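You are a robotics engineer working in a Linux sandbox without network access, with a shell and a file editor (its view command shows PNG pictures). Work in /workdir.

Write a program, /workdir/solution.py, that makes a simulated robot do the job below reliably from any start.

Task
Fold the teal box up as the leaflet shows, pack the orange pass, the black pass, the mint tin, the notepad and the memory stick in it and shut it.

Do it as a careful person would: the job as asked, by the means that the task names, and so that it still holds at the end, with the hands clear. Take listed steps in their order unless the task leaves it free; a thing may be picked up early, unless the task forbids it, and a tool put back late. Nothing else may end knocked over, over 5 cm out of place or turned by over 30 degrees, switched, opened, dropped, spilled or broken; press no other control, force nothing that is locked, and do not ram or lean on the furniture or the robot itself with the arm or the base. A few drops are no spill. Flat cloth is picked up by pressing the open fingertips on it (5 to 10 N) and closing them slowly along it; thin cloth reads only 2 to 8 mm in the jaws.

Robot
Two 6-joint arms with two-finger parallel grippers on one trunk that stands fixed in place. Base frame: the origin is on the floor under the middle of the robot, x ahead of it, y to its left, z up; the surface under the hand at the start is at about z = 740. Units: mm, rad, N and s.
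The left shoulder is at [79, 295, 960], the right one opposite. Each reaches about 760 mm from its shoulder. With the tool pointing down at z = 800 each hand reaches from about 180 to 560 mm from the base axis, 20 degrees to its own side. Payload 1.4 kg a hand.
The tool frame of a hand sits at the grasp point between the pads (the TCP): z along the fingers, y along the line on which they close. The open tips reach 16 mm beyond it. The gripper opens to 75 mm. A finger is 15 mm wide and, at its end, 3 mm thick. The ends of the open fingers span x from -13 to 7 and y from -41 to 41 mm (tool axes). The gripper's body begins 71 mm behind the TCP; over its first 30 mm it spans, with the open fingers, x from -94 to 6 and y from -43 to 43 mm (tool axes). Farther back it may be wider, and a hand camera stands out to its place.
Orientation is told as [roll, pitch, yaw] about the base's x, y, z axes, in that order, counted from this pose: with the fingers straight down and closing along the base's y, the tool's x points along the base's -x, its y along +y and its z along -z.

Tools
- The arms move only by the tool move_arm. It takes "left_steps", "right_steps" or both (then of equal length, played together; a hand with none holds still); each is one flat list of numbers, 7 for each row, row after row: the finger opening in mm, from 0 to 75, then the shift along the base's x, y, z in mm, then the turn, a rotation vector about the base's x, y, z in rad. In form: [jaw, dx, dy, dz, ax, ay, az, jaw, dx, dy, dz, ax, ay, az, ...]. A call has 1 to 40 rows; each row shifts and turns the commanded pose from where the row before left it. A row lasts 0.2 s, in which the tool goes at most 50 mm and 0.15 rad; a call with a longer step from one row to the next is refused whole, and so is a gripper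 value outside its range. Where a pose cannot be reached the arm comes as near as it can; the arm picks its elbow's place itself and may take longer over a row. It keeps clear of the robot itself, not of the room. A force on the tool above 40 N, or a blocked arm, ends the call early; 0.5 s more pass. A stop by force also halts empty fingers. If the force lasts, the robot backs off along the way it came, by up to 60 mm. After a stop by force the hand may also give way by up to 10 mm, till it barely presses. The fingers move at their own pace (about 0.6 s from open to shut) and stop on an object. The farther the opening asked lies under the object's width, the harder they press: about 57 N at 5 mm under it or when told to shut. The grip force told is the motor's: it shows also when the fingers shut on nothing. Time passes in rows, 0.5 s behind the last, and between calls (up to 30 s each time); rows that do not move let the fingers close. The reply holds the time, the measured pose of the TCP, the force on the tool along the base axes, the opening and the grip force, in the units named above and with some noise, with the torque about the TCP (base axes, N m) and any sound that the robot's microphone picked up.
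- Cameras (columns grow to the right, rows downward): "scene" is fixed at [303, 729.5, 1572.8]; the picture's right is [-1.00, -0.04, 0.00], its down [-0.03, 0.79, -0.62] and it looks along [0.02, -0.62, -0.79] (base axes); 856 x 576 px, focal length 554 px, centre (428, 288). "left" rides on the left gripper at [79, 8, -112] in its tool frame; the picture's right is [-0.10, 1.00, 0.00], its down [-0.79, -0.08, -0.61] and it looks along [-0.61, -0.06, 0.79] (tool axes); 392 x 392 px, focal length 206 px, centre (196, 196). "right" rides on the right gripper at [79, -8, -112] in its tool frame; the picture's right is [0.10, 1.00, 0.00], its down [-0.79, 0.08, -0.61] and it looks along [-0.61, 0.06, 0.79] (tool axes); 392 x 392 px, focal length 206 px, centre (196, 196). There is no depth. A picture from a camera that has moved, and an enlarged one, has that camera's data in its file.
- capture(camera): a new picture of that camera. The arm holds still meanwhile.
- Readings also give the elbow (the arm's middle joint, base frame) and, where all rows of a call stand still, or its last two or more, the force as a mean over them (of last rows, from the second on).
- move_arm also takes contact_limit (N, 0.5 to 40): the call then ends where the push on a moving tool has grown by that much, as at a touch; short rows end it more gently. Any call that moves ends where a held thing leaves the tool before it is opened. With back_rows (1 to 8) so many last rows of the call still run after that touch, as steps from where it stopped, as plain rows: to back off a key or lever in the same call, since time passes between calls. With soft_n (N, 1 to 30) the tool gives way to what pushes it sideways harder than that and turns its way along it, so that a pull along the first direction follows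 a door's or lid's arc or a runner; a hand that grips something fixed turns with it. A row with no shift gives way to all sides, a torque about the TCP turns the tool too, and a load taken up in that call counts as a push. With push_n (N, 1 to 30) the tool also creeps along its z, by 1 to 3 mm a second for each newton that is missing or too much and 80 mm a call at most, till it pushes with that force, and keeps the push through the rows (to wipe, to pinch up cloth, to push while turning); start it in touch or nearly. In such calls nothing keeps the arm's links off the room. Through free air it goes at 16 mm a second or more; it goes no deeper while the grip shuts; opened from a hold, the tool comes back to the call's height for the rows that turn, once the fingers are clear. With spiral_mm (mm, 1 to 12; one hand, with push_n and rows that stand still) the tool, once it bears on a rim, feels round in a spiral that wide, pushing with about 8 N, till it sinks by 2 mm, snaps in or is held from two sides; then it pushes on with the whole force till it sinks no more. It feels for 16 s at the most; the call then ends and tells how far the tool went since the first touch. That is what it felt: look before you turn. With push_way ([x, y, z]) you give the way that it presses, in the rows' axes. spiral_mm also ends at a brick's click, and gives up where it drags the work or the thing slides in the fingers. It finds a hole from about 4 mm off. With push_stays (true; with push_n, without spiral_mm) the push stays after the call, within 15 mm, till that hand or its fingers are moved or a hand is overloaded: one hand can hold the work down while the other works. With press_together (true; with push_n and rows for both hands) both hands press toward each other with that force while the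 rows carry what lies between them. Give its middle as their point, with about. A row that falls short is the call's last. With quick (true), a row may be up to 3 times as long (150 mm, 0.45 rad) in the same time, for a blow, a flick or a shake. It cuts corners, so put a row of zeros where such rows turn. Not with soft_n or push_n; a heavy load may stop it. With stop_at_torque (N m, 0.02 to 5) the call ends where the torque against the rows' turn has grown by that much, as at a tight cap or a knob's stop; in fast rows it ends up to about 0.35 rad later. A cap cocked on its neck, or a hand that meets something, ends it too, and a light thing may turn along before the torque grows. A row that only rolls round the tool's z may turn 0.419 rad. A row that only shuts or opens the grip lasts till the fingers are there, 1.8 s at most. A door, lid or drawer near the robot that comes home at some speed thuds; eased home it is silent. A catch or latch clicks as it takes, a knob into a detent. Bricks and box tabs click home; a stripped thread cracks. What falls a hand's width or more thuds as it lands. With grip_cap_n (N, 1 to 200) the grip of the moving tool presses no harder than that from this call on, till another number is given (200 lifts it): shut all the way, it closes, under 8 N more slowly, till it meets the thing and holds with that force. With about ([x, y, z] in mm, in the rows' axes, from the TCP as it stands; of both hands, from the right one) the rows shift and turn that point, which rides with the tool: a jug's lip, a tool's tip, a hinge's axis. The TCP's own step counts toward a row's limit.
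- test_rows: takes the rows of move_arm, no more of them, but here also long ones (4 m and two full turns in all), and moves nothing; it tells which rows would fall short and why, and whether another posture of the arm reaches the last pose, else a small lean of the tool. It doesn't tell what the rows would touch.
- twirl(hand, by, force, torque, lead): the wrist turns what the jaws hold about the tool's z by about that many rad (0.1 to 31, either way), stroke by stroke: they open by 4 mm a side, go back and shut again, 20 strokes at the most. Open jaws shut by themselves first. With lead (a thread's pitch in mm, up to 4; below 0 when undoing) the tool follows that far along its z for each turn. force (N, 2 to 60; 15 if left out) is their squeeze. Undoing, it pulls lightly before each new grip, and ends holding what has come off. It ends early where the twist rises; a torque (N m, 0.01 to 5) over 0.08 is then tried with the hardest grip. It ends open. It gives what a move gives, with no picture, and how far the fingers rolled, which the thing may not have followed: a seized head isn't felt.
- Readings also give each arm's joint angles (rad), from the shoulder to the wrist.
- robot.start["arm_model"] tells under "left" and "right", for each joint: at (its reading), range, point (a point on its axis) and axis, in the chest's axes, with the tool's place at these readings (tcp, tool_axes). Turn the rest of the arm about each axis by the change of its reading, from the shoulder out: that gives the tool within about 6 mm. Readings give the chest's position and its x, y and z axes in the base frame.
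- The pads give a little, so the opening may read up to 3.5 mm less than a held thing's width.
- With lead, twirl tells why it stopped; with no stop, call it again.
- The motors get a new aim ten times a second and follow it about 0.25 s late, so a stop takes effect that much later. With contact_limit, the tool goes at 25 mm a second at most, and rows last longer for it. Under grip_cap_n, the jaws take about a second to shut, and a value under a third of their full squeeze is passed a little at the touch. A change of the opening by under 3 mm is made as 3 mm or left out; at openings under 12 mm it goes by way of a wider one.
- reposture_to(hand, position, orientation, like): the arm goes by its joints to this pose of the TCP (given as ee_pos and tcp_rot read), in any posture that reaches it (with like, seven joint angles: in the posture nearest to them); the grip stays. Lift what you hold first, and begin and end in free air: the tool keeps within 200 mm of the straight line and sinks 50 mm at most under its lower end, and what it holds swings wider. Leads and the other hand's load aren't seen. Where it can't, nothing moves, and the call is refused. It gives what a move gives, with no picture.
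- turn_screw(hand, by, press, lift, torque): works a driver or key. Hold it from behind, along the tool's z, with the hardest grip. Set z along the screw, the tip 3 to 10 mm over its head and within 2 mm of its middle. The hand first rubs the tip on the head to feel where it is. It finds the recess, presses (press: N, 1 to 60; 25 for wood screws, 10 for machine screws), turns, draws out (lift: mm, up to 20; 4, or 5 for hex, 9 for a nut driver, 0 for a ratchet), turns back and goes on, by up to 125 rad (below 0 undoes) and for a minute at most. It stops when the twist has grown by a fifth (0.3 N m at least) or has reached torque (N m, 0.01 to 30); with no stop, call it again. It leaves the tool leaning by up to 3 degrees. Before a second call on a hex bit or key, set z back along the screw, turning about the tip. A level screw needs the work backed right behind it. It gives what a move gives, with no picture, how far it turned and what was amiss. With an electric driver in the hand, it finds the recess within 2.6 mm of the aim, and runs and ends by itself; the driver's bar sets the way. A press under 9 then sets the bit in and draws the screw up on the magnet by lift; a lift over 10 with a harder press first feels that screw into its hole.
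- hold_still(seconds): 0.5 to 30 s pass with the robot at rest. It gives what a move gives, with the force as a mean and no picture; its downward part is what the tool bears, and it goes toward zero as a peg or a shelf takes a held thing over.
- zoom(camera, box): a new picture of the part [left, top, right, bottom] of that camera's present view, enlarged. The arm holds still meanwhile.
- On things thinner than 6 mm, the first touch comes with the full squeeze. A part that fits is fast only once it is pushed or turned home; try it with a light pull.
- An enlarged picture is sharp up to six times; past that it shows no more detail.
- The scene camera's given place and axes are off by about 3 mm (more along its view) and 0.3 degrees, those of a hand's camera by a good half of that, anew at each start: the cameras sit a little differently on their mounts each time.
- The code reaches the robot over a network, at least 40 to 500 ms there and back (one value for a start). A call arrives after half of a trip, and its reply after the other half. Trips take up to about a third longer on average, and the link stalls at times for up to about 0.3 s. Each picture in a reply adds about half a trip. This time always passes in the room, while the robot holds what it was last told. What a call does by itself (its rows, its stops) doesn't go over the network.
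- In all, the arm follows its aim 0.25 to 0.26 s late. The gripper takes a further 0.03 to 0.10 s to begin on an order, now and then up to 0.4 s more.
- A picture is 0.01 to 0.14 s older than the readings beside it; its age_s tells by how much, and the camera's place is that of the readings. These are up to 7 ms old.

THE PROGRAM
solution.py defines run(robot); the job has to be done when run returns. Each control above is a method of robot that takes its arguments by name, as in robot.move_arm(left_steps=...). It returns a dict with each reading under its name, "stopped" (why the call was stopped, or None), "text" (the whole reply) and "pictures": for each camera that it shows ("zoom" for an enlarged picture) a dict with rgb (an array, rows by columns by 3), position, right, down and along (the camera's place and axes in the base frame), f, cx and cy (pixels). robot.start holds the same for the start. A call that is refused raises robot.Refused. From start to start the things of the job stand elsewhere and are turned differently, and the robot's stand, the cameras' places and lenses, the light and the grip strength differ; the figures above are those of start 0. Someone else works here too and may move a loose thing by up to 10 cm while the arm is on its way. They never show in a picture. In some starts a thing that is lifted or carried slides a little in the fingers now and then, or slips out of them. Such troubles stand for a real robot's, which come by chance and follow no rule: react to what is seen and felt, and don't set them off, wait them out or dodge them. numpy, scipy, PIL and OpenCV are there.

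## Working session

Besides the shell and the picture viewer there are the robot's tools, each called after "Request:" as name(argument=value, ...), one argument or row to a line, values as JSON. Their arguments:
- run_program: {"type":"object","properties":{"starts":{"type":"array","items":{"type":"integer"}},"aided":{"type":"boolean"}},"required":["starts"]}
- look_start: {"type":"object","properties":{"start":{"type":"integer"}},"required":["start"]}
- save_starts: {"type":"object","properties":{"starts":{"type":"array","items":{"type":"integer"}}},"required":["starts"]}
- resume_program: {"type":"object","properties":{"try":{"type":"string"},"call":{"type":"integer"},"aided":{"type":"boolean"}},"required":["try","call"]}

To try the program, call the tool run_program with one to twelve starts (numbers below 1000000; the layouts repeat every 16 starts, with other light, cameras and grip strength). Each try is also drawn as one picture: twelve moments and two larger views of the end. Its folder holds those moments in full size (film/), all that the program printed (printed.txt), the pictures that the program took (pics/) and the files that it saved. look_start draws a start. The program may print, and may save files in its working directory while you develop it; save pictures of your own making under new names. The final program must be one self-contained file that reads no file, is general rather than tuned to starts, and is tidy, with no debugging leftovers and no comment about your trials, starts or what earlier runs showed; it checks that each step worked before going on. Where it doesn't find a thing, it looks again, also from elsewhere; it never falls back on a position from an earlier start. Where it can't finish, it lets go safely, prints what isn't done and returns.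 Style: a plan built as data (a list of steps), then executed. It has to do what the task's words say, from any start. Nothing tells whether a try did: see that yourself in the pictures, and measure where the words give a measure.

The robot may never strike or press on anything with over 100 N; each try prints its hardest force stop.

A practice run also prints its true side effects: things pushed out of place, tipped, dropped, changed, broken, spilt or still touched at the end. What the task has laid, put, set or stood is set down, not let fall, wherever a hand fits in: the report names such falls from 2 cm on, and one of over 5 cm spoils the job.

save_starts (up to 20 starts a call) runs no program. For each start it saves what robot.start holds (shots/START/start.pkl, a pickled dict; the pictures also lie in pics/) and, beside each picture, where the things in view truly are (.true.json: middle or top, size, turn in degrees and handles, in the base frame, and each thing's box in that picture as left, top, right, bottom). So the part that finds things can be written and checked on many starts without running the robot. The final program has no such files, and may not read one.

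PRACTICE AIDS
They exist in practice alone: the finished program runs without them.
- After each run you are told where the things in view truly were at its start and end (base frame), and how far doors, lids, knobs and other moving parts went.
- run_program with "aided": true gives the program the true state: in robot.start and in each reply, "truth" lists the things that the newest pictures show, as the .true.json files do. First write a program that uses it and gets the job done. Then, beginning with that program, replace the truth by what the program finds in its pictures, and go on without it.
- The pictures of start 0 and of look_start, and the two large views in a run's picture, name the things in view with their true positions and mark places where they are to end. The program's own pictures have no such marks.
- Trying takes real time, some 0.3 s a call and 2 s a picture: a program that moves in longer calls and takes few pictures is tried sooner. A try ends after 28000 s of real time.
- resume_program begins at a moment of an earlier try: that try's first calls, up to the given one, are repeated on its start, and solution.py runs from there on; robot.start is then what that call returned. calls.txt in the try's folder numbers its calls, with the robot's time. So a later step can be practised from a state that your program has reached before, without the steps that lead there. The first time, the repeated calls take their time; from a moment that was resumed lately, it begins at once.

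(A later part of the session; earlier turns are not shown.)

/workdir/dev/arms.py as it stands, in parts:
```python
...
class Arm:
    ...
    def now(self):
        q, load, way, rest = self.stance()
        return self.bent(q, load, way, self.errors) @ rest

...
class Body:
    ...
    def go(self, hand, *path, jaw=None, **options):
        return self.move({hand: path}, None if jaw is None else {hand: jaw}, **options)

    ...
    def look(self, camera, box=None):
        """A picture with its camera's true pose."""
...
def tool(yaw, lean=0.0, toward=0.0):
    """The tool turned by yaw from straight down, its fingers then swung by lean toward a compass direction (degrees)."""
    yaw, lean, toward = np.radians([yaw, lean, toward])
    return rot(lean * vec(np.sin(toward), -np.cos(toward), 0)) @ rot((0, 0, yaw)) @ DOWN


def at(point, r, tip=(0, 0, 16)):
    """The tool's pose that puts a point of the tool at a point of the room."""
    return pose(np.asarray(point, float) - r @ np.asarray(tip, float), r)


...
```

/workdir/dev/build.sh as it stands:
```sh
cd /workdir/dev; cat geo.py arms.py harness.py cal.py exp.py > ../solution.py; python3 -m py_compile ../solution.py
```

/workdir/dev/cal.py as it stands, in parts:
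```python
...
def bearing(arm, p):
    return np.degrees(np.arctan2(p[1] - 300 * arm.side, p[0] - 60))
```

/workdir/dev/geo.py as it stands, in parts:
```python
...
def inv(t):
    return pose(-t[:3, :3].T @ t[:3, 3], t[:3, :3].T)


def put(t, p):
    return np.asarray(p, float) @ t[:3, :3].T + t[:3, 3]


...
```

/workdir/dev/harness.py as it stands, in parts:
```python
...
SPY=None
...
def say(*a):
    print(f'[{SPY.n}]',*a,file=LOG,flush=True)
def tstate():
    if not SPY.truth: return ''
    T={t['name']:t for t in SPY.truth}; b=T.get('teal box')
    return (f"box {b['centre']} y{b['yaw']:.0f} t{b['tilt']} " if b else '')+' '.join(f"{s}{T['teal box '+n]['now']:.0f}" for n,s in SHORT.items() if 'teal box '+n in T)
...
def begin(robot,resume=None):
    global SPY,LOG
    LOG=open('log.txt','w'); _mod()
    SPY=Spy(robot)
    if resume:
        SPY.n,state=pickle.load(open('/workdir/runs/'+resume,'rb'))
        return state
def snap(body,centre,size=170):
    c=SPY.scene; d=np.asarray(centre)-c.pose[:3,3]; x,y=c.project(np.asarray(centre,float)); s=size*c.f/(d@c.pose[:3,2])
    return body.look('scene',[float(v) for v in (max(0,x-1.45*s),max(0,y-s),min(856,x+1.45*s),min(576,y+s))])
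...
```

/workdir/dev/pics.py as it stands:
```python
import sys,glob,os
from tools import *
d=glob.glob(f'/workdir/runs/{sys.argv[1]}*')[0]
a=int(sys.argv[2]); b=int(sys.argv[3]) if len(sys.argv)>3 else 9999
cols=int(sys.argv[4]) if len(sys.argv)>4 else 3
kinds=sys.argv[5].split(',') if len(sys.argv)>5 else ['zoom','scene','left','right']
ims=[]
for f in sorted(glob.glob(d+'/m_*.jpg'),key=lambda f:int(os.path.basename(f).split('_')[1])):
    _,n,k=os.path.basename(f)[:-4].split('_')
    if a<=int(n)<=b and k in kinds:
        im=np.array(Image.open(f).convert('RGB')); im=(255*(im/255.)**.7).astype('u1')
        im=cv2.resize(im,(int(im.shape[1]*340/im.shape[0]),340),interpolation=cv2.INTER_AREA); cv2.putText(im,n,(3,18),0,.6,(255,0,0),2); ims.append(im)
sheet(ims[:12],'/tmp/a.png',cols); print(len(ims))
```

Request:
resume_program(
  try="runs/007_start0",
  call=40,
  aided=true,
)

```text
start 0: the program ran to its end; ended at 114 s after 29 calls; force stops 0; side effects: welcome lid is still touched; picture: runs/008_start0/film.png
truly, at the start (base frame, mm): teal box middle [365.0, -128.0, 741.0], turned -2.0 degrees; orange pass middle [271.0, -389.0, 748.0], turned -129.0 degrees; teal box inside top [365.0, -126.0, 743.0], turned -2.0 degrees; black pass middle [449.0, -418.0, 748.0], turned 164.0 degrees; mint tin middle [298.0, 353.0, 749.0], turned -4.0 degrees; notepad middle [403.0, 476.0, 749.0], turned -64.0 degrees; memory stick middle [384.0, 349.0, 749.0], turned 103.0 degrees; teal box lid flap middle [379.0, 212.0, 741.0], turned to 0.0 degrees (shut 90.0, open 0.0); teal box lid middle [374.0, 104.0, 741.0], turned to 0.0 degrees (shut 90.0, open 0.0); teal box right lid wing middle [497.0, 102.0, 741.0], turned to 0.0 degrees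 (shut 90.0, open 0.0); teal box left lid wing middle [252.0, 112.0, 741.0], turned to 0.0 degrees (shut 90.0, open 0.0); teal box left side middle [232.0, -122.0, 741.0], turned to 0.0 degrees (shut 90.0, open 0.0); teal box left back ear middle [237.0, -5.0, 741.0], turned to 0.0 degrees (shut 90.0, open 0.0); teal box back wall middle [370.0, -9.0, 741.0], turned to -0.0 degrees (shut 90.0, open 0.0); teal box left front ear middle [227.0, -239.0, 741.0], turned to -0.0 degrees (shut 90.0, open 0.0); teal box right back ear middle [502.0, -16.0, 741.0], turned to 0.0 degrees (shut 90.0, open 0.0)
truly, at the end (base frame, mm): teal box middle [365.0, -128.0, 742.0], turned -2.0 degrees; orange pass middle [271.0, -389.0, 748.0], turned -129.0 degrees; black pass middle [449.0, -418.0, 748.0], turned 164.0 degrees; mint tin middle [298.0, 353.0, 749.0], turned -4.0 degrees; notepad middle [403.0, 476.0, 749.0], turned -64.0 degrees; memory stick middle [384.0, 349.0, 749.0], turned 103.0 degrees; teal box lid flap middle [380.0, 212.0, 741.0], turned to 0.0 degrees (shut 90.0, open 0.0); teal box back wall middle [370.0, -10.0, 741.0], turned to -0.0 degrees (shut 90.0, open 0.0); teal box lid middle [375.0, 103.0, 741.0], turned to 0.0 degrees (shut 90.0, open 0.0); teal box left lid wing middle [252.0, 112.0, 742.0], turned to 0.0 degrees (shut 90.0, open 0.0); teal box left back ear middle [237.0, -5.0, 742.0], turned to -0.0 degrees (shut 90.0, open 0.0); teal box right lid wing middle [498.0, 102.0, 742.0], turned to 0.0 degrees (shut 90.0, open 0.0); teal box right back ear middle [503.0, -16.0, 741.0], turned to -0.0 degrees (shut 90.0, open 0.0); teal box right side middle [498.0, -133.0, 741.0], turned to -0.0 degrees (shut 90.0, open 0.0); teal box front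 wall middle [360.0, -246.0, 741.0], turned to -0.0 degrees (shut 90.0, open 0.0); teal box right front ear middle [493.0, -251.0, 742.0], turned to 0.0 degrees (shut 90.0, open 0.0)
truly, parts that move: teal box lid flap turns from 90 (shut) to 0 (open) degrees: 0 at the start, 0 to 0 on the way, 0 at the end; teal box lid turns from 90 (shut) to 0 (open) degrees: 0 at the start, 0 to 0 on the way, 0 at the end; teal box right lid wing turns from 90 (shut) to 0 (open) degrees: 0 at the start, 0 to 0 on the way, 0 at the end; teal box left lid wing turns from 90 (shut) to 0 (open) degrees: 0 at the start, 0 to 0 on the way, 0 at the end; teal box left side turns from 90 (shut) to 0 (open) degrees: 0 at the start, 0 to 0 on the way, 0 at the end; teal box left back ear turns from 90 (shut) to 0 (open) degrees: 0 at the start, 0 to 0 on the way, -0 at the end; teal box back wall turns from 90 (shut) to 0 (open) degrees: -0 at the start, -0 to -0 on the way, -0 at the end; teal box left front ear turns from 90 (shut) to 0 (open) degrees: -0 at the start, -0 to -0 on the way, -0 at the end
```

```bash
cd /workdir; cat runs/008*/log.txt; cd dev; python3 pics.py 008 41
```

```text
[42] hold [  2.5 171.2   4.6] [-0.6 -1.1  4.6]
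[44] down [  1.3 372.3   2.2] [0.1 2.2 4.1]
[46] in [  3.7 361.2   2. ] [1.  0.6 2.5] box [365.0, -127.0, 742.0] y-2 t0 Ls0 Rs0 Lb0 Rb0 B-0 Lid0 Lw0 Rw0 Fl0
[47] 5 [  1.9 360.6   2.9] [1.5 0.9 0.1] B-0 Lid0 Fl0
[48] 10 [  0.8 358.1   5.9] [ 1.8  1.1 -1.3] B-0 Lid0 Fl-0
[50] 20 [  0.1 356.3  11.4] [-1.3  0.3  0.1] B-0 Lid0 Fl-0
[51] 30 [ -0.7 354.1  16.2] [ 3.3  0.8 -2.1] B-0 Lid0 Fl0
[53] 45 [ -1.6 348.4  24.2] [ 0.1 -0.1 -2.9] B-0 Lid0 Fl0
[54] 60 [ -1.  340.5  29.3] [ 1.   0.2 -1.2] B-0 Lid0 Fl0
[56] 60 [ -0.3 338.5  27.7] [-0.7  0.5 -0.6] B-0 Lid0 Fl0
[57]   back B-0 Lid0 Fl0
[58] 75 [ -0.6 329.7  30.1] [ 1.4 -0.1 -1. ] B-0 Lid0 Fl0
[59]   back B-0 Lid0 Fl0
[60] 90 [ -1.1 320.6  32.1] [ 2.   0.4 -0.8] B-0 Lid0 Fl0
[61]   back B-0 Lid0 Fl0
[62] 105 [ -0.4 312.6  30.8] [ 2.2  0.4 -0.5] B-0 Lid0 Fl0
[63]   back B-0 Lid0 Fl0
[64] 120 [  2.2 302.4  30.3] [ 0.5 -0.5  1.1] B-0 Lid0 Fl0
[65]   back B-0 Lid0 Fl0
[66] 135 [  1.7 295.2  26.2] [-0.2  0.8  1. ] B-0 Lid0 Fl0
[67]   back B-0 Lid0 Fl0
[68] box [365.0, -128.0, 742.0] y-2 t0 Ls0 Rs-0 Lb-0 Rb-0 B-0 Lid0 Lw0 Rw0 Fl0
5
```

View /tmp/a.png

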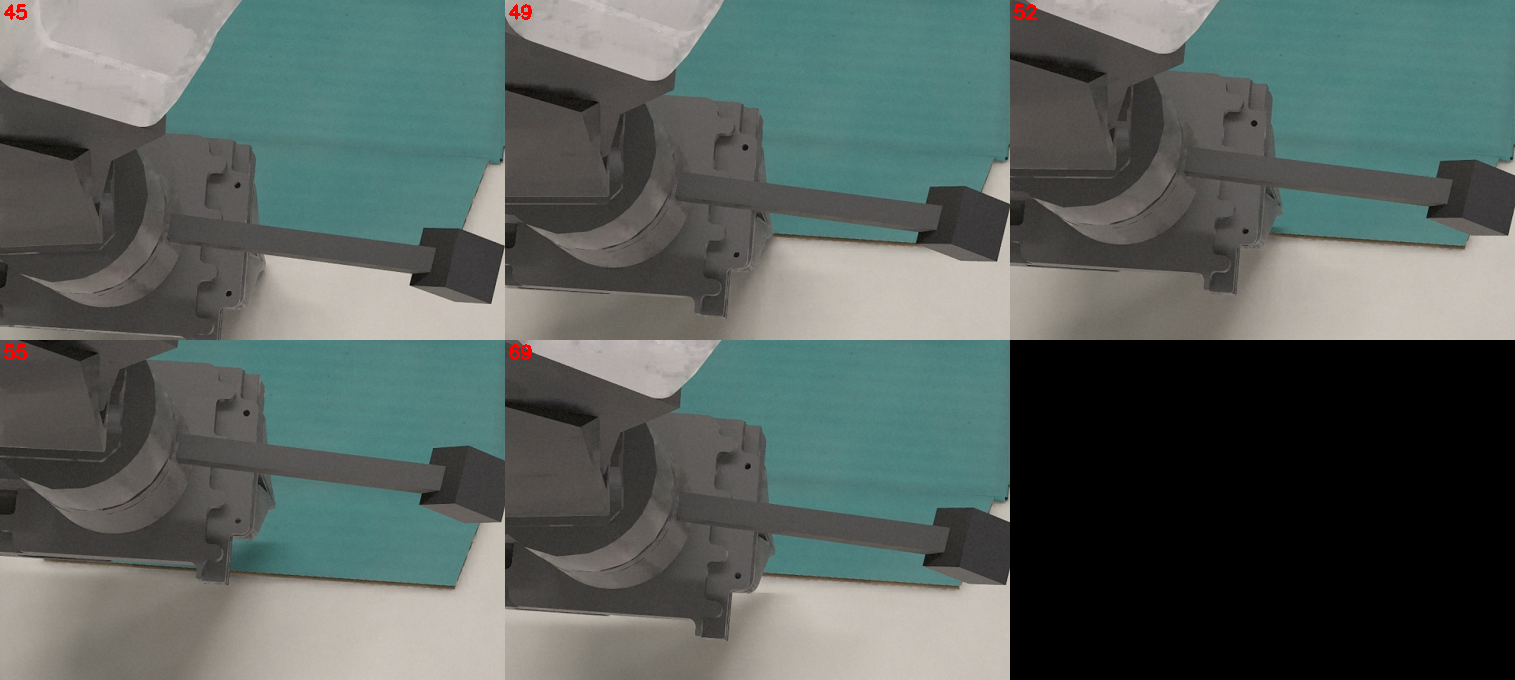

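```bash
cd /workdir/dev; cat > exp.py <<'E'

def main(robot):
    body,frame,v=begin(robot,'007_start0/ck_cal.pkl'); SPY.scene=v; body.robot=SPY
    L,R=body.arm['left'],body.arm['right']
    P=lambda *p: put(frame,p)
    tip=lambda a,t=(0,0,16): put(inv(frame)@a.now(),t)
    fl=lambda: ' '.join(w for w in tstate().split() if w.startswith(('Fl','Lid','B')))+' '+tstate()[:26]
    def mf(h):
        body.go(h,body.arm[h].goal,body.arm[h].goal); return np.array(body.reply[h+'_mean force'])
    az=bearing(R,P(0,170,0)); r=tool(az,25,az)
    body.go('right',at(P(0,170,80),r),at(P(0,170,15),r),jaw=0)
    body.go('right',at(P(0,170,-14),r),mm=6)
    say('hold',tip(R),R.force)
    for name,r,t,jaw in (('closed',tool(0,25,-90),(-2,-3,16),0),('pad',tool(0,25,-90),(-2,37.5,16),75)):
        r=frame[:3,:3]@r
        W=lambda th,rad: at(P(0,317.7+rad*np.cos(np.radians(th)),1.5+rad*np.sin(np.radians(th))),r,t)
        body.go('left',at(P(0,370,90),r,t),at(P(0,370,12),r,t),jaw=jaw)
        body.go('left',at(P(0,370,-3),r,t),mm=5)
        say(name,'down',tip(L,t),L.force)
        for v in (358,354,350,346):
            body.go('left',at(P(0,v,-2),r,t),mm=4)
            say('in',v,tip(L,t),mf('left'),fl())
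        for th in (5,12,20,30,45,60):
            body.go('left',W(th,30),mm=4); say(th,tip(L,t),mf('left'),fl())
            if th in (12,30): body.look('left')
        if abs(float(fl().split('Fl')[1].split()[0]))>20: break
    for th in (60,75,90,105,120,135):
        body.go('left',*[W(a,33) for a in range(45,th+1,15)],mm=6); say(th,tip(L,t),mf('left'),fl())
        body.go('left',*[W(a,35) for a in range(th,44,-15)],W(30,55),mm=8); say('  back',fl())
    SPY.hold_still(seconds=10); say(tstate()); snap(body,P(0,340,20),70)
E
sh build.sh
```

```text
(no output)
```

Request:
resume_program(
  try="runs/007_start0",
  call=40,
  aided=true,
)

```text
start 0: the program ran to its end; ended at 67 s after 10 calls; force stops 0; side effects: welcome lid is still touched; picture: runs/009_start0/film.png
truly, at the start (base frame, mm): teal box middle [365.0, -128.0, 741.0], turned -2.0 degrees; orange pass middle [271.0, -389.0, 748.0], turned -129.0 degrees; teal box inside top [365.0, -126.0, 743.0], turned -2.0 degrees; black pass middle [449.0, -418.0, 748.0], turned 164.0 degrees; mint tin middle [298.0, 353.0, 749.0], turned -4.0 degrees; notepad middle [403.0, 476.0, 749.0], turned -64.0 degrees; memory stick middle [384.0, 349.0, 749.0], turned 103.0 degrees; teal box lid flap middle [379.0, 212.0, 741.0], turned to 0.0 degrees (shut 90.0, open 0.0); teal box lid middle [374.0, 104.0, 741.0], turned to 0.0 degrees (shut 90.0, open 0.0); teal box right lid wing middle [497.0, 102.0, 741.0], turned to 0.0 degrees (shut 90.0, open 0.0); teal box left lid wing middle [252.0, 112.0, 741.0], turned to 0.0 degrees (shut 90.0, open 0.0); teal box left side middle [232.0, -122.0, 741.0], turned to 0.0 degrees (shut 90.0, open 0.0); teal box left back ear middle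 [237.0, -5.0, 741.0], turned to 0.0 degrees (shut 90.0, open 0.0); teal box back wall middle [370.0, -9.0, 741.0], turned to -0.0 degrees (shut 90.0, open 0.0); teal box left front ear middle [227.0, -239.0, 741.0], turned to -0.0 degrees (shut 90.0, open 0.0); teal box right back ear middle [502.0, -16.0, 741.0], turned to 0.0 degrees (shut 90.0, open 0.0)
truly, at the end (base frame, mm): teal box middle [366.0, -126.0, 741.0], turned -3.0 degrees; orange pass middle [271.0, -389.0, 748.0], turned -129.0 degrees; black pass middle [449.0, -418.0, 748.0], turned 164.0 degrees; mint tin middle [298.0, 353.0, 749.0], turned -4.0 degrees; notepad middle [403.0, 476.0, 749.0], turned -64.0 degrees; memory stick middle [384.0, 349.0, 749.0], turned 103.0 degrees; teal box lid flap middle [381.0, 214.0, 741.0], turned to 0.0 degrees (shut 90.0, open 0.0); teal box back wall middle [371.0, -7.0, 741.0], turned to -0.0 degrees (shut 90.0, open 0.0); teal box lid middle [376.0, 105.0, 741.0], turned to 0.0 degrees (shut 90.0, open 0.0); teal box left lid wing middle [254.0, 114.0, 742.0], turned to 0.0 degrees (shut 90.0, open 0.0); teal box left back ear middle [238.0, -2.0, 742.0], turned to -0.0 degrees (shut 90.0, open 0.0); teal box right lid wing middle [499.0, 103.0, 742.0], turned to 0.0 degrees (shut 90.0, open 0.0); teal box right back ear middle [504.0, -14.0, 742.0], turned to -0.0 degrees (shut 90.0, open 0.0); teal box right side middle [499.0, -132.0, 742.0], turned to 0.0 degrees (shut 90.0, open 0.0); teal box front wall middle [361.0, -244.0, 742.0], turned to 0.0 degrees (shut 90.0, open 0.0); teal box wall top middle [360.0, -274.0, 742.0], turned to -0.0 degrees (shut 90.0, open 0.0)
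truly, parts that move: teal box lid flap turns from 90 (shut) to 0 (open) degrees: 0 at the start, 0 to 0 on the way, 0 at the end; teal box lid turns from 90 (shut) to 0 (open) degrees: 0 at the start, 0 to 0 on the way, 0 at the end; teal box right lid wing turns from 90 (shut) to 0 (open) degrees: 0 at the start, 0 to 0 on the way, 0 at the end; teal box left lid wing turns from 90 (shut) to 0 (open) degrees: 0 at the start, 0 to 0 on the way, 0 at the end; teal box left side turns from 90 (shut) to 0 (open) degrees: 0 at the start, 0 to 0 on the way, 0 at the end; teal box left back ear turns from 90 (shut) to 0 (open) degrees: 0 at the start, 0 to 0 on the way, -0 at the end; teal box back wall turns from 90 (shut) to 0 (open) degrees: -0 at the start, -0 to -0 on the way, -0 at the end; teal box left front ear turns from 90 (shut) to 0 (open) degrees: -0 at the start, -0 to -0 on the way, -0 at the end
EXC
```

```bash
cd /workdir; cat runs/009*/log.txt; cd dev; python3 pics.py 009 41
```

```text
[42] hold [  2.3 173.7   4.3] [-4.6 -5.2  8. ]
[44] closed down [  1.7 372.1   1.8] [-0.6  1.9  5.2]
[46] in 358 [  2.3 368.1   1.9] [1.3 3.9 3.1] B-0 Lid0 Fl0 box [366.0, -126.0, 741.0]
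[48] in 354 [  2.5 367.8   1.9] [1.4 5.8 4.1] B-0 Lid0 Fl0 box [366.0, -126.0, 742.0]
Traceback (most recent call last):
  File "solution.py", line 496, in run
    main(robot)
    ~~~~^^^^^^^
  File "solution.py", line 571, in main
    say('in',v,tip(L,t),mf('left'),fl())
                        ~~^^^^^^^^
  File "solution.py", line 558, in mf
    body.go(h,body.arm[h].goal,body.arm[h].goal); return np.array(body.reply[h+'_mean force'])
                                                                  ~~~~~~~~~~^^^^^^^^^^^^^^^^^
KeyError: 'left_mean force'Traceback (most recent call last):
  File "/workdir/dev/pics.py", line 13, in <module>
    sheet(ims[:12],'/tmp/a.png',cols); print(len(ims))
    ~~~~~^^^^^^^^^^^^^^^^^^^^^^^^^^^^
  File "/workdir/dev/tools.py", line 14, in sheet
    h=max(i.shape[0] for i in ims); w=max(i.shape[1] for i in ims)
ValueError: max() iterable argument is empty
```

```bash
cd /workdir; ls dev runs; wc -l dev/*.py
```

```text
dev:
arms.py
build.sh
cal.py
calls.py
exp.py
geo.py
harness.py
mot0.py
pics.py
tools.py

runs:
002_start2
003_start9
004_start12
004_start2
004_start9
005_start2
005_start9
006_start9
007_start0
008_start0
009_start0
  250 dev/arms.py
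   49 dev/cal.py
   14 dev/calls.py
   30 dev/exp.py
  189 dev/geo.py
   61 dev/harness.py
   16 dev/mot0.py
   13 dev/pics.py
   17 dev/tools.py
  639 total
```

```bash
cd /workdir/dev; cat geo.py arms.py
```

```text
import numpy as np
import cv2
from scipy.optimize import least_squares
from scipy.spatial.transform import Rotation

HANDS = ("left", "right")
TABLE = 740.0
CARD = 3.0
DOWN = np.diag([-1.0, 1.0, -1.0])


# ---------------------------------------------------------------- geometry

def vec(*a):
    return np.array(a, float)


def unit(a):
    return np.asarray(a, float) / max(np.linalg.norm(a), 1e-9)


def rot(v):
    return cv2.Rodrigues(np.asarray(v, float).reshape(3, 1))[0]


def rotvec(r):
    return Rotation.from_matrix(r).as_rotvec()


def pose(p=(0, 0, 0), r=None):
    t = np.eye(4)
    t[:3, 3] = p
    if r is not None:
        t[:3, :3] = r
    return t


def inv(t):
    return pose(-t[:3, :3].T @ t[:3, 3], t[:3, :3].T)


def put(t, p):
    return np.asarray(p, float) @ t[:3, :3].T + t[:3, 3]


def turn(point, axis, angle):
    r = rot(np.asarray(axis, float) * angle)
    return pose(point - r @ np.asarray(point, float), r)


def flat_pose(x, y, yaw):
    return pose((x, y, TABLE), rot((0, 0, yaw)))


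def yaw_of(t):
    return np.arctan2(t[1, 0], t[0, 0])


def wrap(a):
    return (a + np.pi) % (2 * np.pi) - np.pi


def gap(a, b):
    """The shift and the turn that lead from pose a to pose b."""
    return np.r_[b[:3, 3] - a[:3, 3], rotvec(b[:3, :3] @ a[:3, :3].T)]


def moved(t, d):
    return pose(t[:3, 3] + d[:3], rot(d[3:]) @ t[:3, :3])


def reading(reply, hand):
    r = Rotation.from_euler("xyz", reply[hand + "_tcp_rot"]).as_matrix()
    return pose(reply[hand + "_ee_pos"], r @ DOWN)


class Chain:
    """The six joints of one arm."""

    USED = [0, 1, 3, 4, 5, 6]

    def __init__(self, model):
        self.at = np.array(model["at"])[self.USED]
        self.range = np.array(model["range"])[self.USED]
        self.points = np.array(model["point"])[self.USED] + (0, 0, 960)
        self.axes = np.array([unit(model["axis"][j]) for j in self.USED])
        u, _, vt = np.linalg.svd(np.array(model["tool_axes"]).T)
        self.tool = pose(np.array(model["tcp"]) + (0, 0, 960), u @ vt)

    def forward(self, q):
        """The tool's pose, and each joint's point and axis."""
        t, points, axes = np.eye(4), [], []
        for p, a, d in zip(self.points, self.axes, q - self.at):
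            points.append(put(t, p))
            axes.append(t[:3, :3] @ a)
            t = t @ turn(p, a, d)
        return t @ self.tool, np.array(points), np.array(axes)

    def solve(self, goal, q):
        """The joint angles for a pose, found from q on, and the miss in mm."""
        q = np.array(q, float)
        for _ in range(40):
            t, points, axes = self.forward(q)
            miss = gap(t, goal) * (1, 1, 1, 200, 200, 200)
            if np.linalg.norm(miss) < 0.05:
                break
            jac = np.c_[np.cross(axes, t[:3, 3] - points), 200 * axes].T
            step = np.linalg.solve(jac.T @ jac + 25 * np.eye(6), jac.T @ miss)
            q = np.clip(q + step / max(1, np.abs(step).max() / 0.4), *self.range.T)
        return q, np.linalg.norm(miss)


# ---------------------------------------------------------------- pictures

class View:
    """A picture with the pose and the lens of its camera."""

    def __init__(self, picture):
        self.rgb = np.asarray(picture["rgb"])[..., :3].astype(np.float32)
        u, _, vt = np.linalg.svd(np.c_[picture["right"], picture["down"], picture["along"]])
        self.pose = pose(picture["position"], u @ vt)
        self.f = picture["f"]
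        self.centre = vec(picture["cx"], picture["cy"]) - 0.5
        r, g, b = np.moveaxis(self.rgb, 2, 0)
        self.tint = (g + b) / 2 - r
        r, g, b = np.moveaxis(cv2.GaussianBlur(self.rgb, (0, 0), 0.8), 2, 0)
        self.teal = (np.minimum(g, b) - r > 0.2 * g + 3) & (b > 0.72 * g) & (b < 1.45 * g)

    def project(self, points, camera=None):
        p = put(inv(self.pose if camera is None else camera), points)
        return self.centre + self.f * p[..., :2] / np.maximum(p[..., 2:], 1.0)

    def inside(self, px, margin=1):
        h, w = self.tint.shape
        return (px > margin).all(-1) & (px[..., 0] < w - 1 - margin) & (px[..., 1] < h - 1 - margin)


def sample(image, px):
    px = np.clip(px, -10, 3000).astype(np.float32)
    shape = px.shape[:-1]
    px = px.reshape(-1, shape[-1] if len(shape) > 1 else 1, 2)
    out = cv2.remap(image.astype(np.float32), px[..., 0], px[..., 1], cv2.INTER_LINEAR)
    return out.reshape(shape + image.shape[2:])


HALF_OUTLINE = [(0, -202), (41.5, -202), (42.5, -205.2), (74.5, -205.2), (75.5, -202), (100.3, -202), (103.5, -145),
                (109.5, -145), (109.5, -147.7), (147.3, -147.7), (157.1, -127.5), (157.1, -88.6), (159.1, -88.6),
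                (159.1, 88.6), (157.1, 88.6), (157.1, 127.5), (147.3, 147.7), (109.5, 147.7), (102.3, 151), (112, 153.5),
                (121.5, 159.5), (129, 168.5), (138, 184), (146.2, 199), (146.2, 292.7), (102.3, 309.7),
                (102.3, 317.7), (97.3, 317.7), (85.2, 361.5), (0, 361.5)]
OUTLINE = np.array(HALF_OUTLINE[1:-1] + [(-u, v) for u, v in HALF_OUTLINE[-2:0:-1]])


def outline_marks(spacing=5.0):
    """Points on the flat blank's longer straight edges, with their outward normals."""
    points, normals = [], []
    for a, b in zip(OUTLINE, np.roll(OUTLINE, -1, 0)):
        length = np.linalg.norm(b - a)
        if length > 20:
            t = (b - a) / length
            for s in np.arange(4, length - 3, spacing):
                points.append([*(a + s * t), CARD])
                normals.append([t[1], -t[0], 0])
    return np.array(points), np.array(normals)


def teal_edges(view, camera, points, normals, reach):
    """Where the teal ends along each normal: indices, pixels and the normals in the picture."""
    px = view.project(points, camera)
    along = view.project(points + np.cross(normals, (0, 0, 1)), camera) - px
    n = along[:, ::-1] * (1, -1) / np.maximum(np.linalg.norm(along, axis=1, keepdims=True), 1e-9)
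    n *= np.sign(((view.project(points + normals, camera) - px) * n).sum(1))[:, None]
    steps = np.arange(-reach - 4, reach + 4.01, 0.5)
    lines = px[:, None] + steps[None, :, None] * n[:, None]
    tint, teal = sample(view.tint, lines), sample(view.teal, lines) > 0.5
    light = sample(view.rgb[..., 0], lines)
    seen = view.inside(lines)
    found, where = [], []
    for i in range(len(px)):
        ends = [k for k in np.flatnonzero(teal[i, :-1] & ~teal[i, 1:]) if 8 <= k < len(steps) - 9
                and teal[i, k - 8:k].all() and not teal[i, k + 1:k + 9].any() and seen[i, k - 8:k + 9].all()
                and light[i, k + 6:k + 9].mean() > 1.6 * light[i, k - 8:k - 4].mean() + 8]
        if ends:
            k = min(ends, key=lambda k: abs(steps[k]))
            high, low = tint[i, k - 8:k - 5].mean(), tint[i, k + 6:k + 9].mean()
            share = np.clip((tint[i, k - 5:k + 6] - low) / max(high - low, 1), 0, 1)
            found.append(i)
            where.append(px[i] + n[i] * (steps[k - 5] - 0.25 + 0.5 * share.sum()))
    return np.array(found, int), np.array(where).reshape(-1, 2), n[found]

# ---------------------------------------------------------------- arms

class Arm:
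    """One arm: what it was told, what it reads, and how it truly stands for a reading."""

    MASSES = (1.2, 0.9, 0.45, 0.4, 0.6)
    SAG = np.radians([0, 0.07, 0.04, 0.43, 0.7, 0.05])
    PLAY_LOADED = np.radians([0, 0, 0, 0.12, 0.06, 0.06])
    PLAY_MOVED = np.radians([-0.12, -0.02, -0.02, -0.01, -0.05, -0.04])
    # joint zeros, shift and lean of the shoulder, shift and turn of the camera, more sag in joints 2 to 4
    USUAL = np.r_[np.zeros(10), -0.017, np.zeros(10)]
    SPREAD = np.r_[0.012, 0.015, 0.015, 0.05, 0.035, 0.04, 12, 3, 2.5, 0.003, 0.006, 0.002,
                   1.2, 1.5, 2.0, 0.002, 0.002, 0.002, 0.0004, 0.001, 0.002]

    def __init__(self, hand, start):
        self.hand = hand
        self.side = 1 if hand == "left" else -1
        self.chain = Chain(start["arm_model"][hand])
        self.errors = self.USUAL.copy()
        self.q = self.chain.at
        self.way = np.zeros(6)
        self.note(start)
        self.told, self.jaw = self.read, 75.0
        self.goal = self.now()
        self.trim = np.zeros(6)

    def note(self, reply):
        q = np.array(reply[self.hand + "_joint angles"])[Chain.USED]
        self.way = np.where(np.abs(q - self.q) > 0.006, np.sign(q - self.q), self.way)
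        self.q, self.read = q, reading(reply, self.hand)
        self.force = np.array(reply[self.hand + "_contact_force"])
        self.width = reply[self.hand + "_grip_width"]

    def load(self, q):
        """The torque of the arm's own weight on each joint."""
        t, p, axes = self.chain.forward(q)
        centres = np.array([*(p[1:4] + p[2:5]) / 2, p[5], put(t, (-40, 0, -90))])
        weights = np.outer(self.MASSES, (0, 0, -0.0098))
        return np.r_[0, [axes[j] @ np.cross(centres[j - 1:] - p[j], weights[j - 1:]).sum(0) for j in range(1, 6)]]

    def bent(self, q, load, way, errors):
        """The tool's true pose at these joint readings."""
        q = q + errors[:6] + (self.SAG + np.r_[0, errors[18:21], 0, 0]) * load
        q = q + self.PLAY_LOADED * np.tanh(load / 0.05) + self.PLAY_MOVED * way
        foot = self.chain.points[0]
        return pose(foot + errors[6:9], rot(errors[9:12])) @ pose(-foot) @ self.chain.forward(q)[0]

    def stance(self):
        """All that is needed to tell the present true pose under any errors."""
        return self.q, self.load(self.q), self.way, inv(self.chain.forward(self.q)[0]) @ self.read

    def now(self):
        q, load, way, rest = self.stance()
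        return self.bent(q, load, way, self.errors) @ rest

    def camera(self, stance, mount, errors):
        q, load, way, rest = stance
        return self.bent(q, load, way, errors) @ rest @ pose(errors[12:15], rot(errors[15:18])) @ mount

    def order(self, goal, q):
        """The pose to command for a true pose, its joint angles, and the miss."""
        told = self.chain.forward(q)[0]
        for _ in range(3):
            told = moved(told, gap(self.bent(q, self.load(q), 0, self.errors), goal))
            q, miss = self.chain.solve(told, q)
            if miss > 10:
                break
        return told, q, miss

    def reach(self, goal):
        """How far inside its joint ranges the arm is at a true pose; below 0 where it can't get there."""
        q = vec(self.side * -np.arctan2(goal[1, 3] - 300 * self.side, goal[0, 3] - 60), 0.4, 1.8, 0.6, 1.57, 0)
        q, miss = self.chain.solve(goal, q)
        low, high = self.chain.range.T
        return min((q - low).min(), (high - q).min(), q[2] - 0.6) if miss < 1 else -miss / 100


def between(a, b, mm, rad):
    """Evenly spaced poses after a, up to b."""
    d = gap(a, b)
    n = int(max(1, np.ceil(np.linalg.norm(d[:3]) / mm), np.ceil(np.linalg.norm(d[3:]) / rad)))
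    return [moved(a, d * (k + 1) / n) for k in range(n)]


class Body:
    """Moves both arms through true poses and takes pictures."""

    def __init__(self, robot):
        self.robot = robot
        self.arm = {hand: Arm(hand, robot.start) for hand in HANDS}
        self.reply = robot.start
        self.heard = ""
        self.scene = np.eye(4)

    def move(self, paths, jaws=None, mm=40.0, rad=0.13, **options):
        """Takes each hand through its list of poses. Returns why it was stopped, or None."""
        plans = {}
        for hand, path in paths.items():
            arm = self.arm[hand]
            arm.jaw = float((jaws or {}).get(hand, arm.jaw))
            goals = [arm.goal]
            for goal in path:
                goals += between(goals[-1], goal, mm, rad)
            q, told, plans[hand] = arm.q, arm.told, []
            for goal in goals[1:]:
                order, q, _ = arm.order(moved(goal, arm.trim), q)
                plans[hand] += [(step, goal) for step in between(told, order, 48, 0.148)]
                told = order
        count = max(map(len, plans.values()))
        for first in range(0, count, 40):
            chunks, rows = {}, {}
            for hand, plan in plans.items():
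                arm = self.arm[hand]
                chunks[hand] = (plan + plan[-1:] * count)[first:min(first + 40, count)]
                told = [arm.told] + [step for step, _ in chunks[hand]]
                rows[hand + "_steps"] = [round(float(x), 5) for a, b in zip(told, told[1:]) for x in (arm.jaw, *gap(a, b))]
            self.take(self.robot.move_arm(**rows, **options))
            for hand, chunk in chunks.items():
                arm = self.arm[hand]
                if self.reply["stopped"]:
                    steps = [arm.told] + [step for step, _ in chunk]
                    line = [p for a, b in zip(steps, steps[1:]) for p in between(a, b, 0.5, 0.004)]
                    arm.told = min(line, key=lambda p: np.linalg.norm(gap(p, arm.read) * (1, 1, 1, 100, 100, 100)))
                    arm.goal = moved(arm.now(), gap(arm.read, arm.told))
                    arm.trim = np.zeros(6)
                elif hand + " hand out of reach" in self.reply["text"]:
                    arm.told, arm.goal, arm.trim = arm.read, arm.now(), np.zeros(6)
                else:
                    arm.told, arm.goal = chunk[-1]
            if self.reply["stopped"] or "out of reach" in self.reply["text"]:
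                say("STOP", self.reply["stopped"], [l[:5]+l[l.find("can:")+4:] for l in self.reply["text"].split("\n") if "out of reach" in l])
                return self.reply["stopped"] or "out of reach"
        return None

    def take(self, reply):
        self.reply = reply
        self.heard += " ".join(line for line in reply["text"].split("\n") if "sound" in line or "heard" in line)
        for arm in self.arm.values():
            arm.note(reply)

    def go(self, hand, *path, jaw=None, **options):
        return self.move({hand: path}, None if jaw is None else {hand: jaw}, **options)

    def settle(self, hand, within=0.8, tries=3):
        """Takes out what the joints' friction left between the hand and its goal."""
        arm = self.arm[hand]
        for _ in range(tries):
            miss = gap(arm.now(), arm.goal)[:3]
            if np.linalg.norm(miss) < within:
                break
            arm.trim[:3] = np.clip(arm.trim[:3] + 0.8 * miss, -5, 5)
            self.go(hand, arm.goal)

    def look(self, camera, box=None):
        """A picture with its camera's true pose."""
        reply = self.robot.capture(camera=camera) if box is None else self.robot.zoom(camera=camera, box=box)
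        view = View(reply["pictures"][camera if box is None else "zoom"])
        if camera == "scene":
            view.pose = view.pose @ self.scene
        else:
            arm = self.arm[camera]
            view.stance, view.mount = arm.stance(), inv(arm.read) @ view.pose
            view.pose = arm.camera(view.stance, view.mount, arm.errors)
        return view


def tool(yaw, lean=0.0, toward=0.0):
    """The tool turned by yaw from straight down, its fingers then swung by lean toward a compass direction (degrees)."""
    yaw, lean, toward = np.radians([yaw, lean, toward])
    return rot(lean * vec(np.sin(toward), -np.cos(toward), 0)) @ rot((0, 0, yaw)) @ DOWN


def at(point, r, tip=(0, 0, 16)):
    """The tool's pose that puts a point of the tool at a point of the room."""
    return pose(np.asarray(point, float) - r @ np.asarray(tip, float), r)


def raised(t, dz):
    return pose((0, 0, dz)) @ t


# ---------------------------------------------------------------- finding the blank, and the robot's own errors

def find_blank(view):
    """The flat blank's pose from a picture of the whole table, and the share of it that was seen."""
    cell = 5.0
    x, y = np.meshgrid(np.arange(-150, 1150, cell), np.arange(-900, 900, cell))
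    px = view.project(np.dstack([x, y, np.full_like(x, TABLE + CARD)]))
    teal = sample(view.teal, px) * view.inside(px)
    best = (-np.inf, None)
    for yaw in np.radians(np.arange(0, 360, 3)):
        shape = np.zeros((171, 171), np.uint8)
        corners = OUTLINE @ rot((0, 0, yaw))[:2, :2].T / cell + 85
        cv2.fillPoly(shape, [np.round(corners * 16).astype(np.int32)], 1, shift=4)
        pattern = 2.5 * shape - 1.5 * cv2.dilate(shape, np.ones((9, 9), np.uint8))
        _, score, _, (i, j) = cv2.minMaxLoc(cv2.matchTemplate(teal.astype(np.float32), pattern.astype(np.float32), cv2.TM_CCORR))
        best = max(best, (score / shape.sum(), (x[0, i + 85], y[j + 85, 0], yaw)), key=lambda b: b[0])
    place = np.array(best[1])
    marks, normals = outline_marks()
    for reach in (8, 4, 3):
        frame = flat_pose(*place)
        i, px, n = teal_edges(view, view.pose, put(frame, marks), normals @ frame[:3, :3].T, reach)
        if len(i) > 20:
            place = least_squares(lambda p: ((view.project(put(flat_pose(*p), marks[i])) - px) * n).sum(1),
                                  place, loss="cauchy", x_scale=(1, 1, 0.005)).x
    return flat_pose(*place), best[0]


def match_outline(view, frame):
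    """The blank's edges in a picture whose camera may be some degrees off: marks, pixels and normals."""
    marks, normals = outline_marks()
    points, ways = put(frame, marks), normals @ frame[:3, :3].T
    inner, outer = view.project(points - 7 * ways), view.project(points + 7 * ways)
    shifts = np.stack(np.meshgrid(*[np.arange(-36, 37, 3)] * 2), -1).reshape(-1, 1, 2)
    best = (-1, None)
    for roll in np.radians(np.arange(-6, 7, 2)):
        r = rot((0, 0, roll))[:2, :2]
        a, b = [(p - view.centre) @ r.T + view.centre + shifts for p in (inner, outer)]
        hits = (sample(view.teal, a) * (1 - sample(view.teal, b)) * view.inside(a) * view.inside(b)).sum(1)
        k = hits.argmax()
        best = max(best, (hits[k], vec(shifts[k, 0, 1] / view.f, -shifts[k, 0, 0] / view.f, -roll)), key=lambda b: b[0])
    spread = vec(10, 10, 10, 0.06, 0.06, 0.06)
    x = np.r_[0, 0, 0, best[1]]
    camera = lambda x: view.pose @ pose(x[:3], rot(x[3:]))
    for reach, noise in ((12, 3), (8, 1.5), (4, 0.6), (3, 0.4)):
        i, px, n = teal_edges(view, camera(x), points, ways, reach)
        if len(i) < 40:
            return None
        off = lambda x: ((view.project(points[i], camera(x)) - px) * n).sum(1)
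        x = least_squares(lambda x: np.r_[off(x) / noise, x / spread], x, loss="cauchy", x_scale=spread).x
    good = np.abs(off(x)) < 1.2
    return (marks[i][good], px[good], n[good]) if good.mean() > 0.8 else None


def fit_arm(arm, shots, frame):
    """Sets the arm's errors to those that best explain its camera's pictures. Returns each picture's misfit (px)."""
    def offsets(x):
        errors = Arm.USUAL + x[:-1] * Arm.SPREAD
        return [((view.project(put(frame, marks[::2]), arm.camera(view.stance, view.mount, errors)) - px[::2]) * n[::2]).sum(1)
                + 0.4 * x[-1] - 0.4 for view, (marks, px, n) in shots]

    def misfit(x):
        return np.r_[np.concatenate([off / np.sqrt(1.5 ** 2 + np.mean(off ** 2)) for off in offsets(x)]), x]

    x = least_squares(lambda x: np.r_[np.concatenate(offsets(x)) / 10, x], np.zeros(len(Arm.USUAL) + 1), max_nfev=6).x
    x = least_squares(misfit, x, max_nfev=20).x
    arm.errors = Arm.USUAL + x[:-1] * Arm.SPREAD
    arm.goal = moved(arm.now(), gap(arm.read, arm.told))
    return np.array([np.sqrt(np.mean(off ** 2)) for off in offsets(x)])
```

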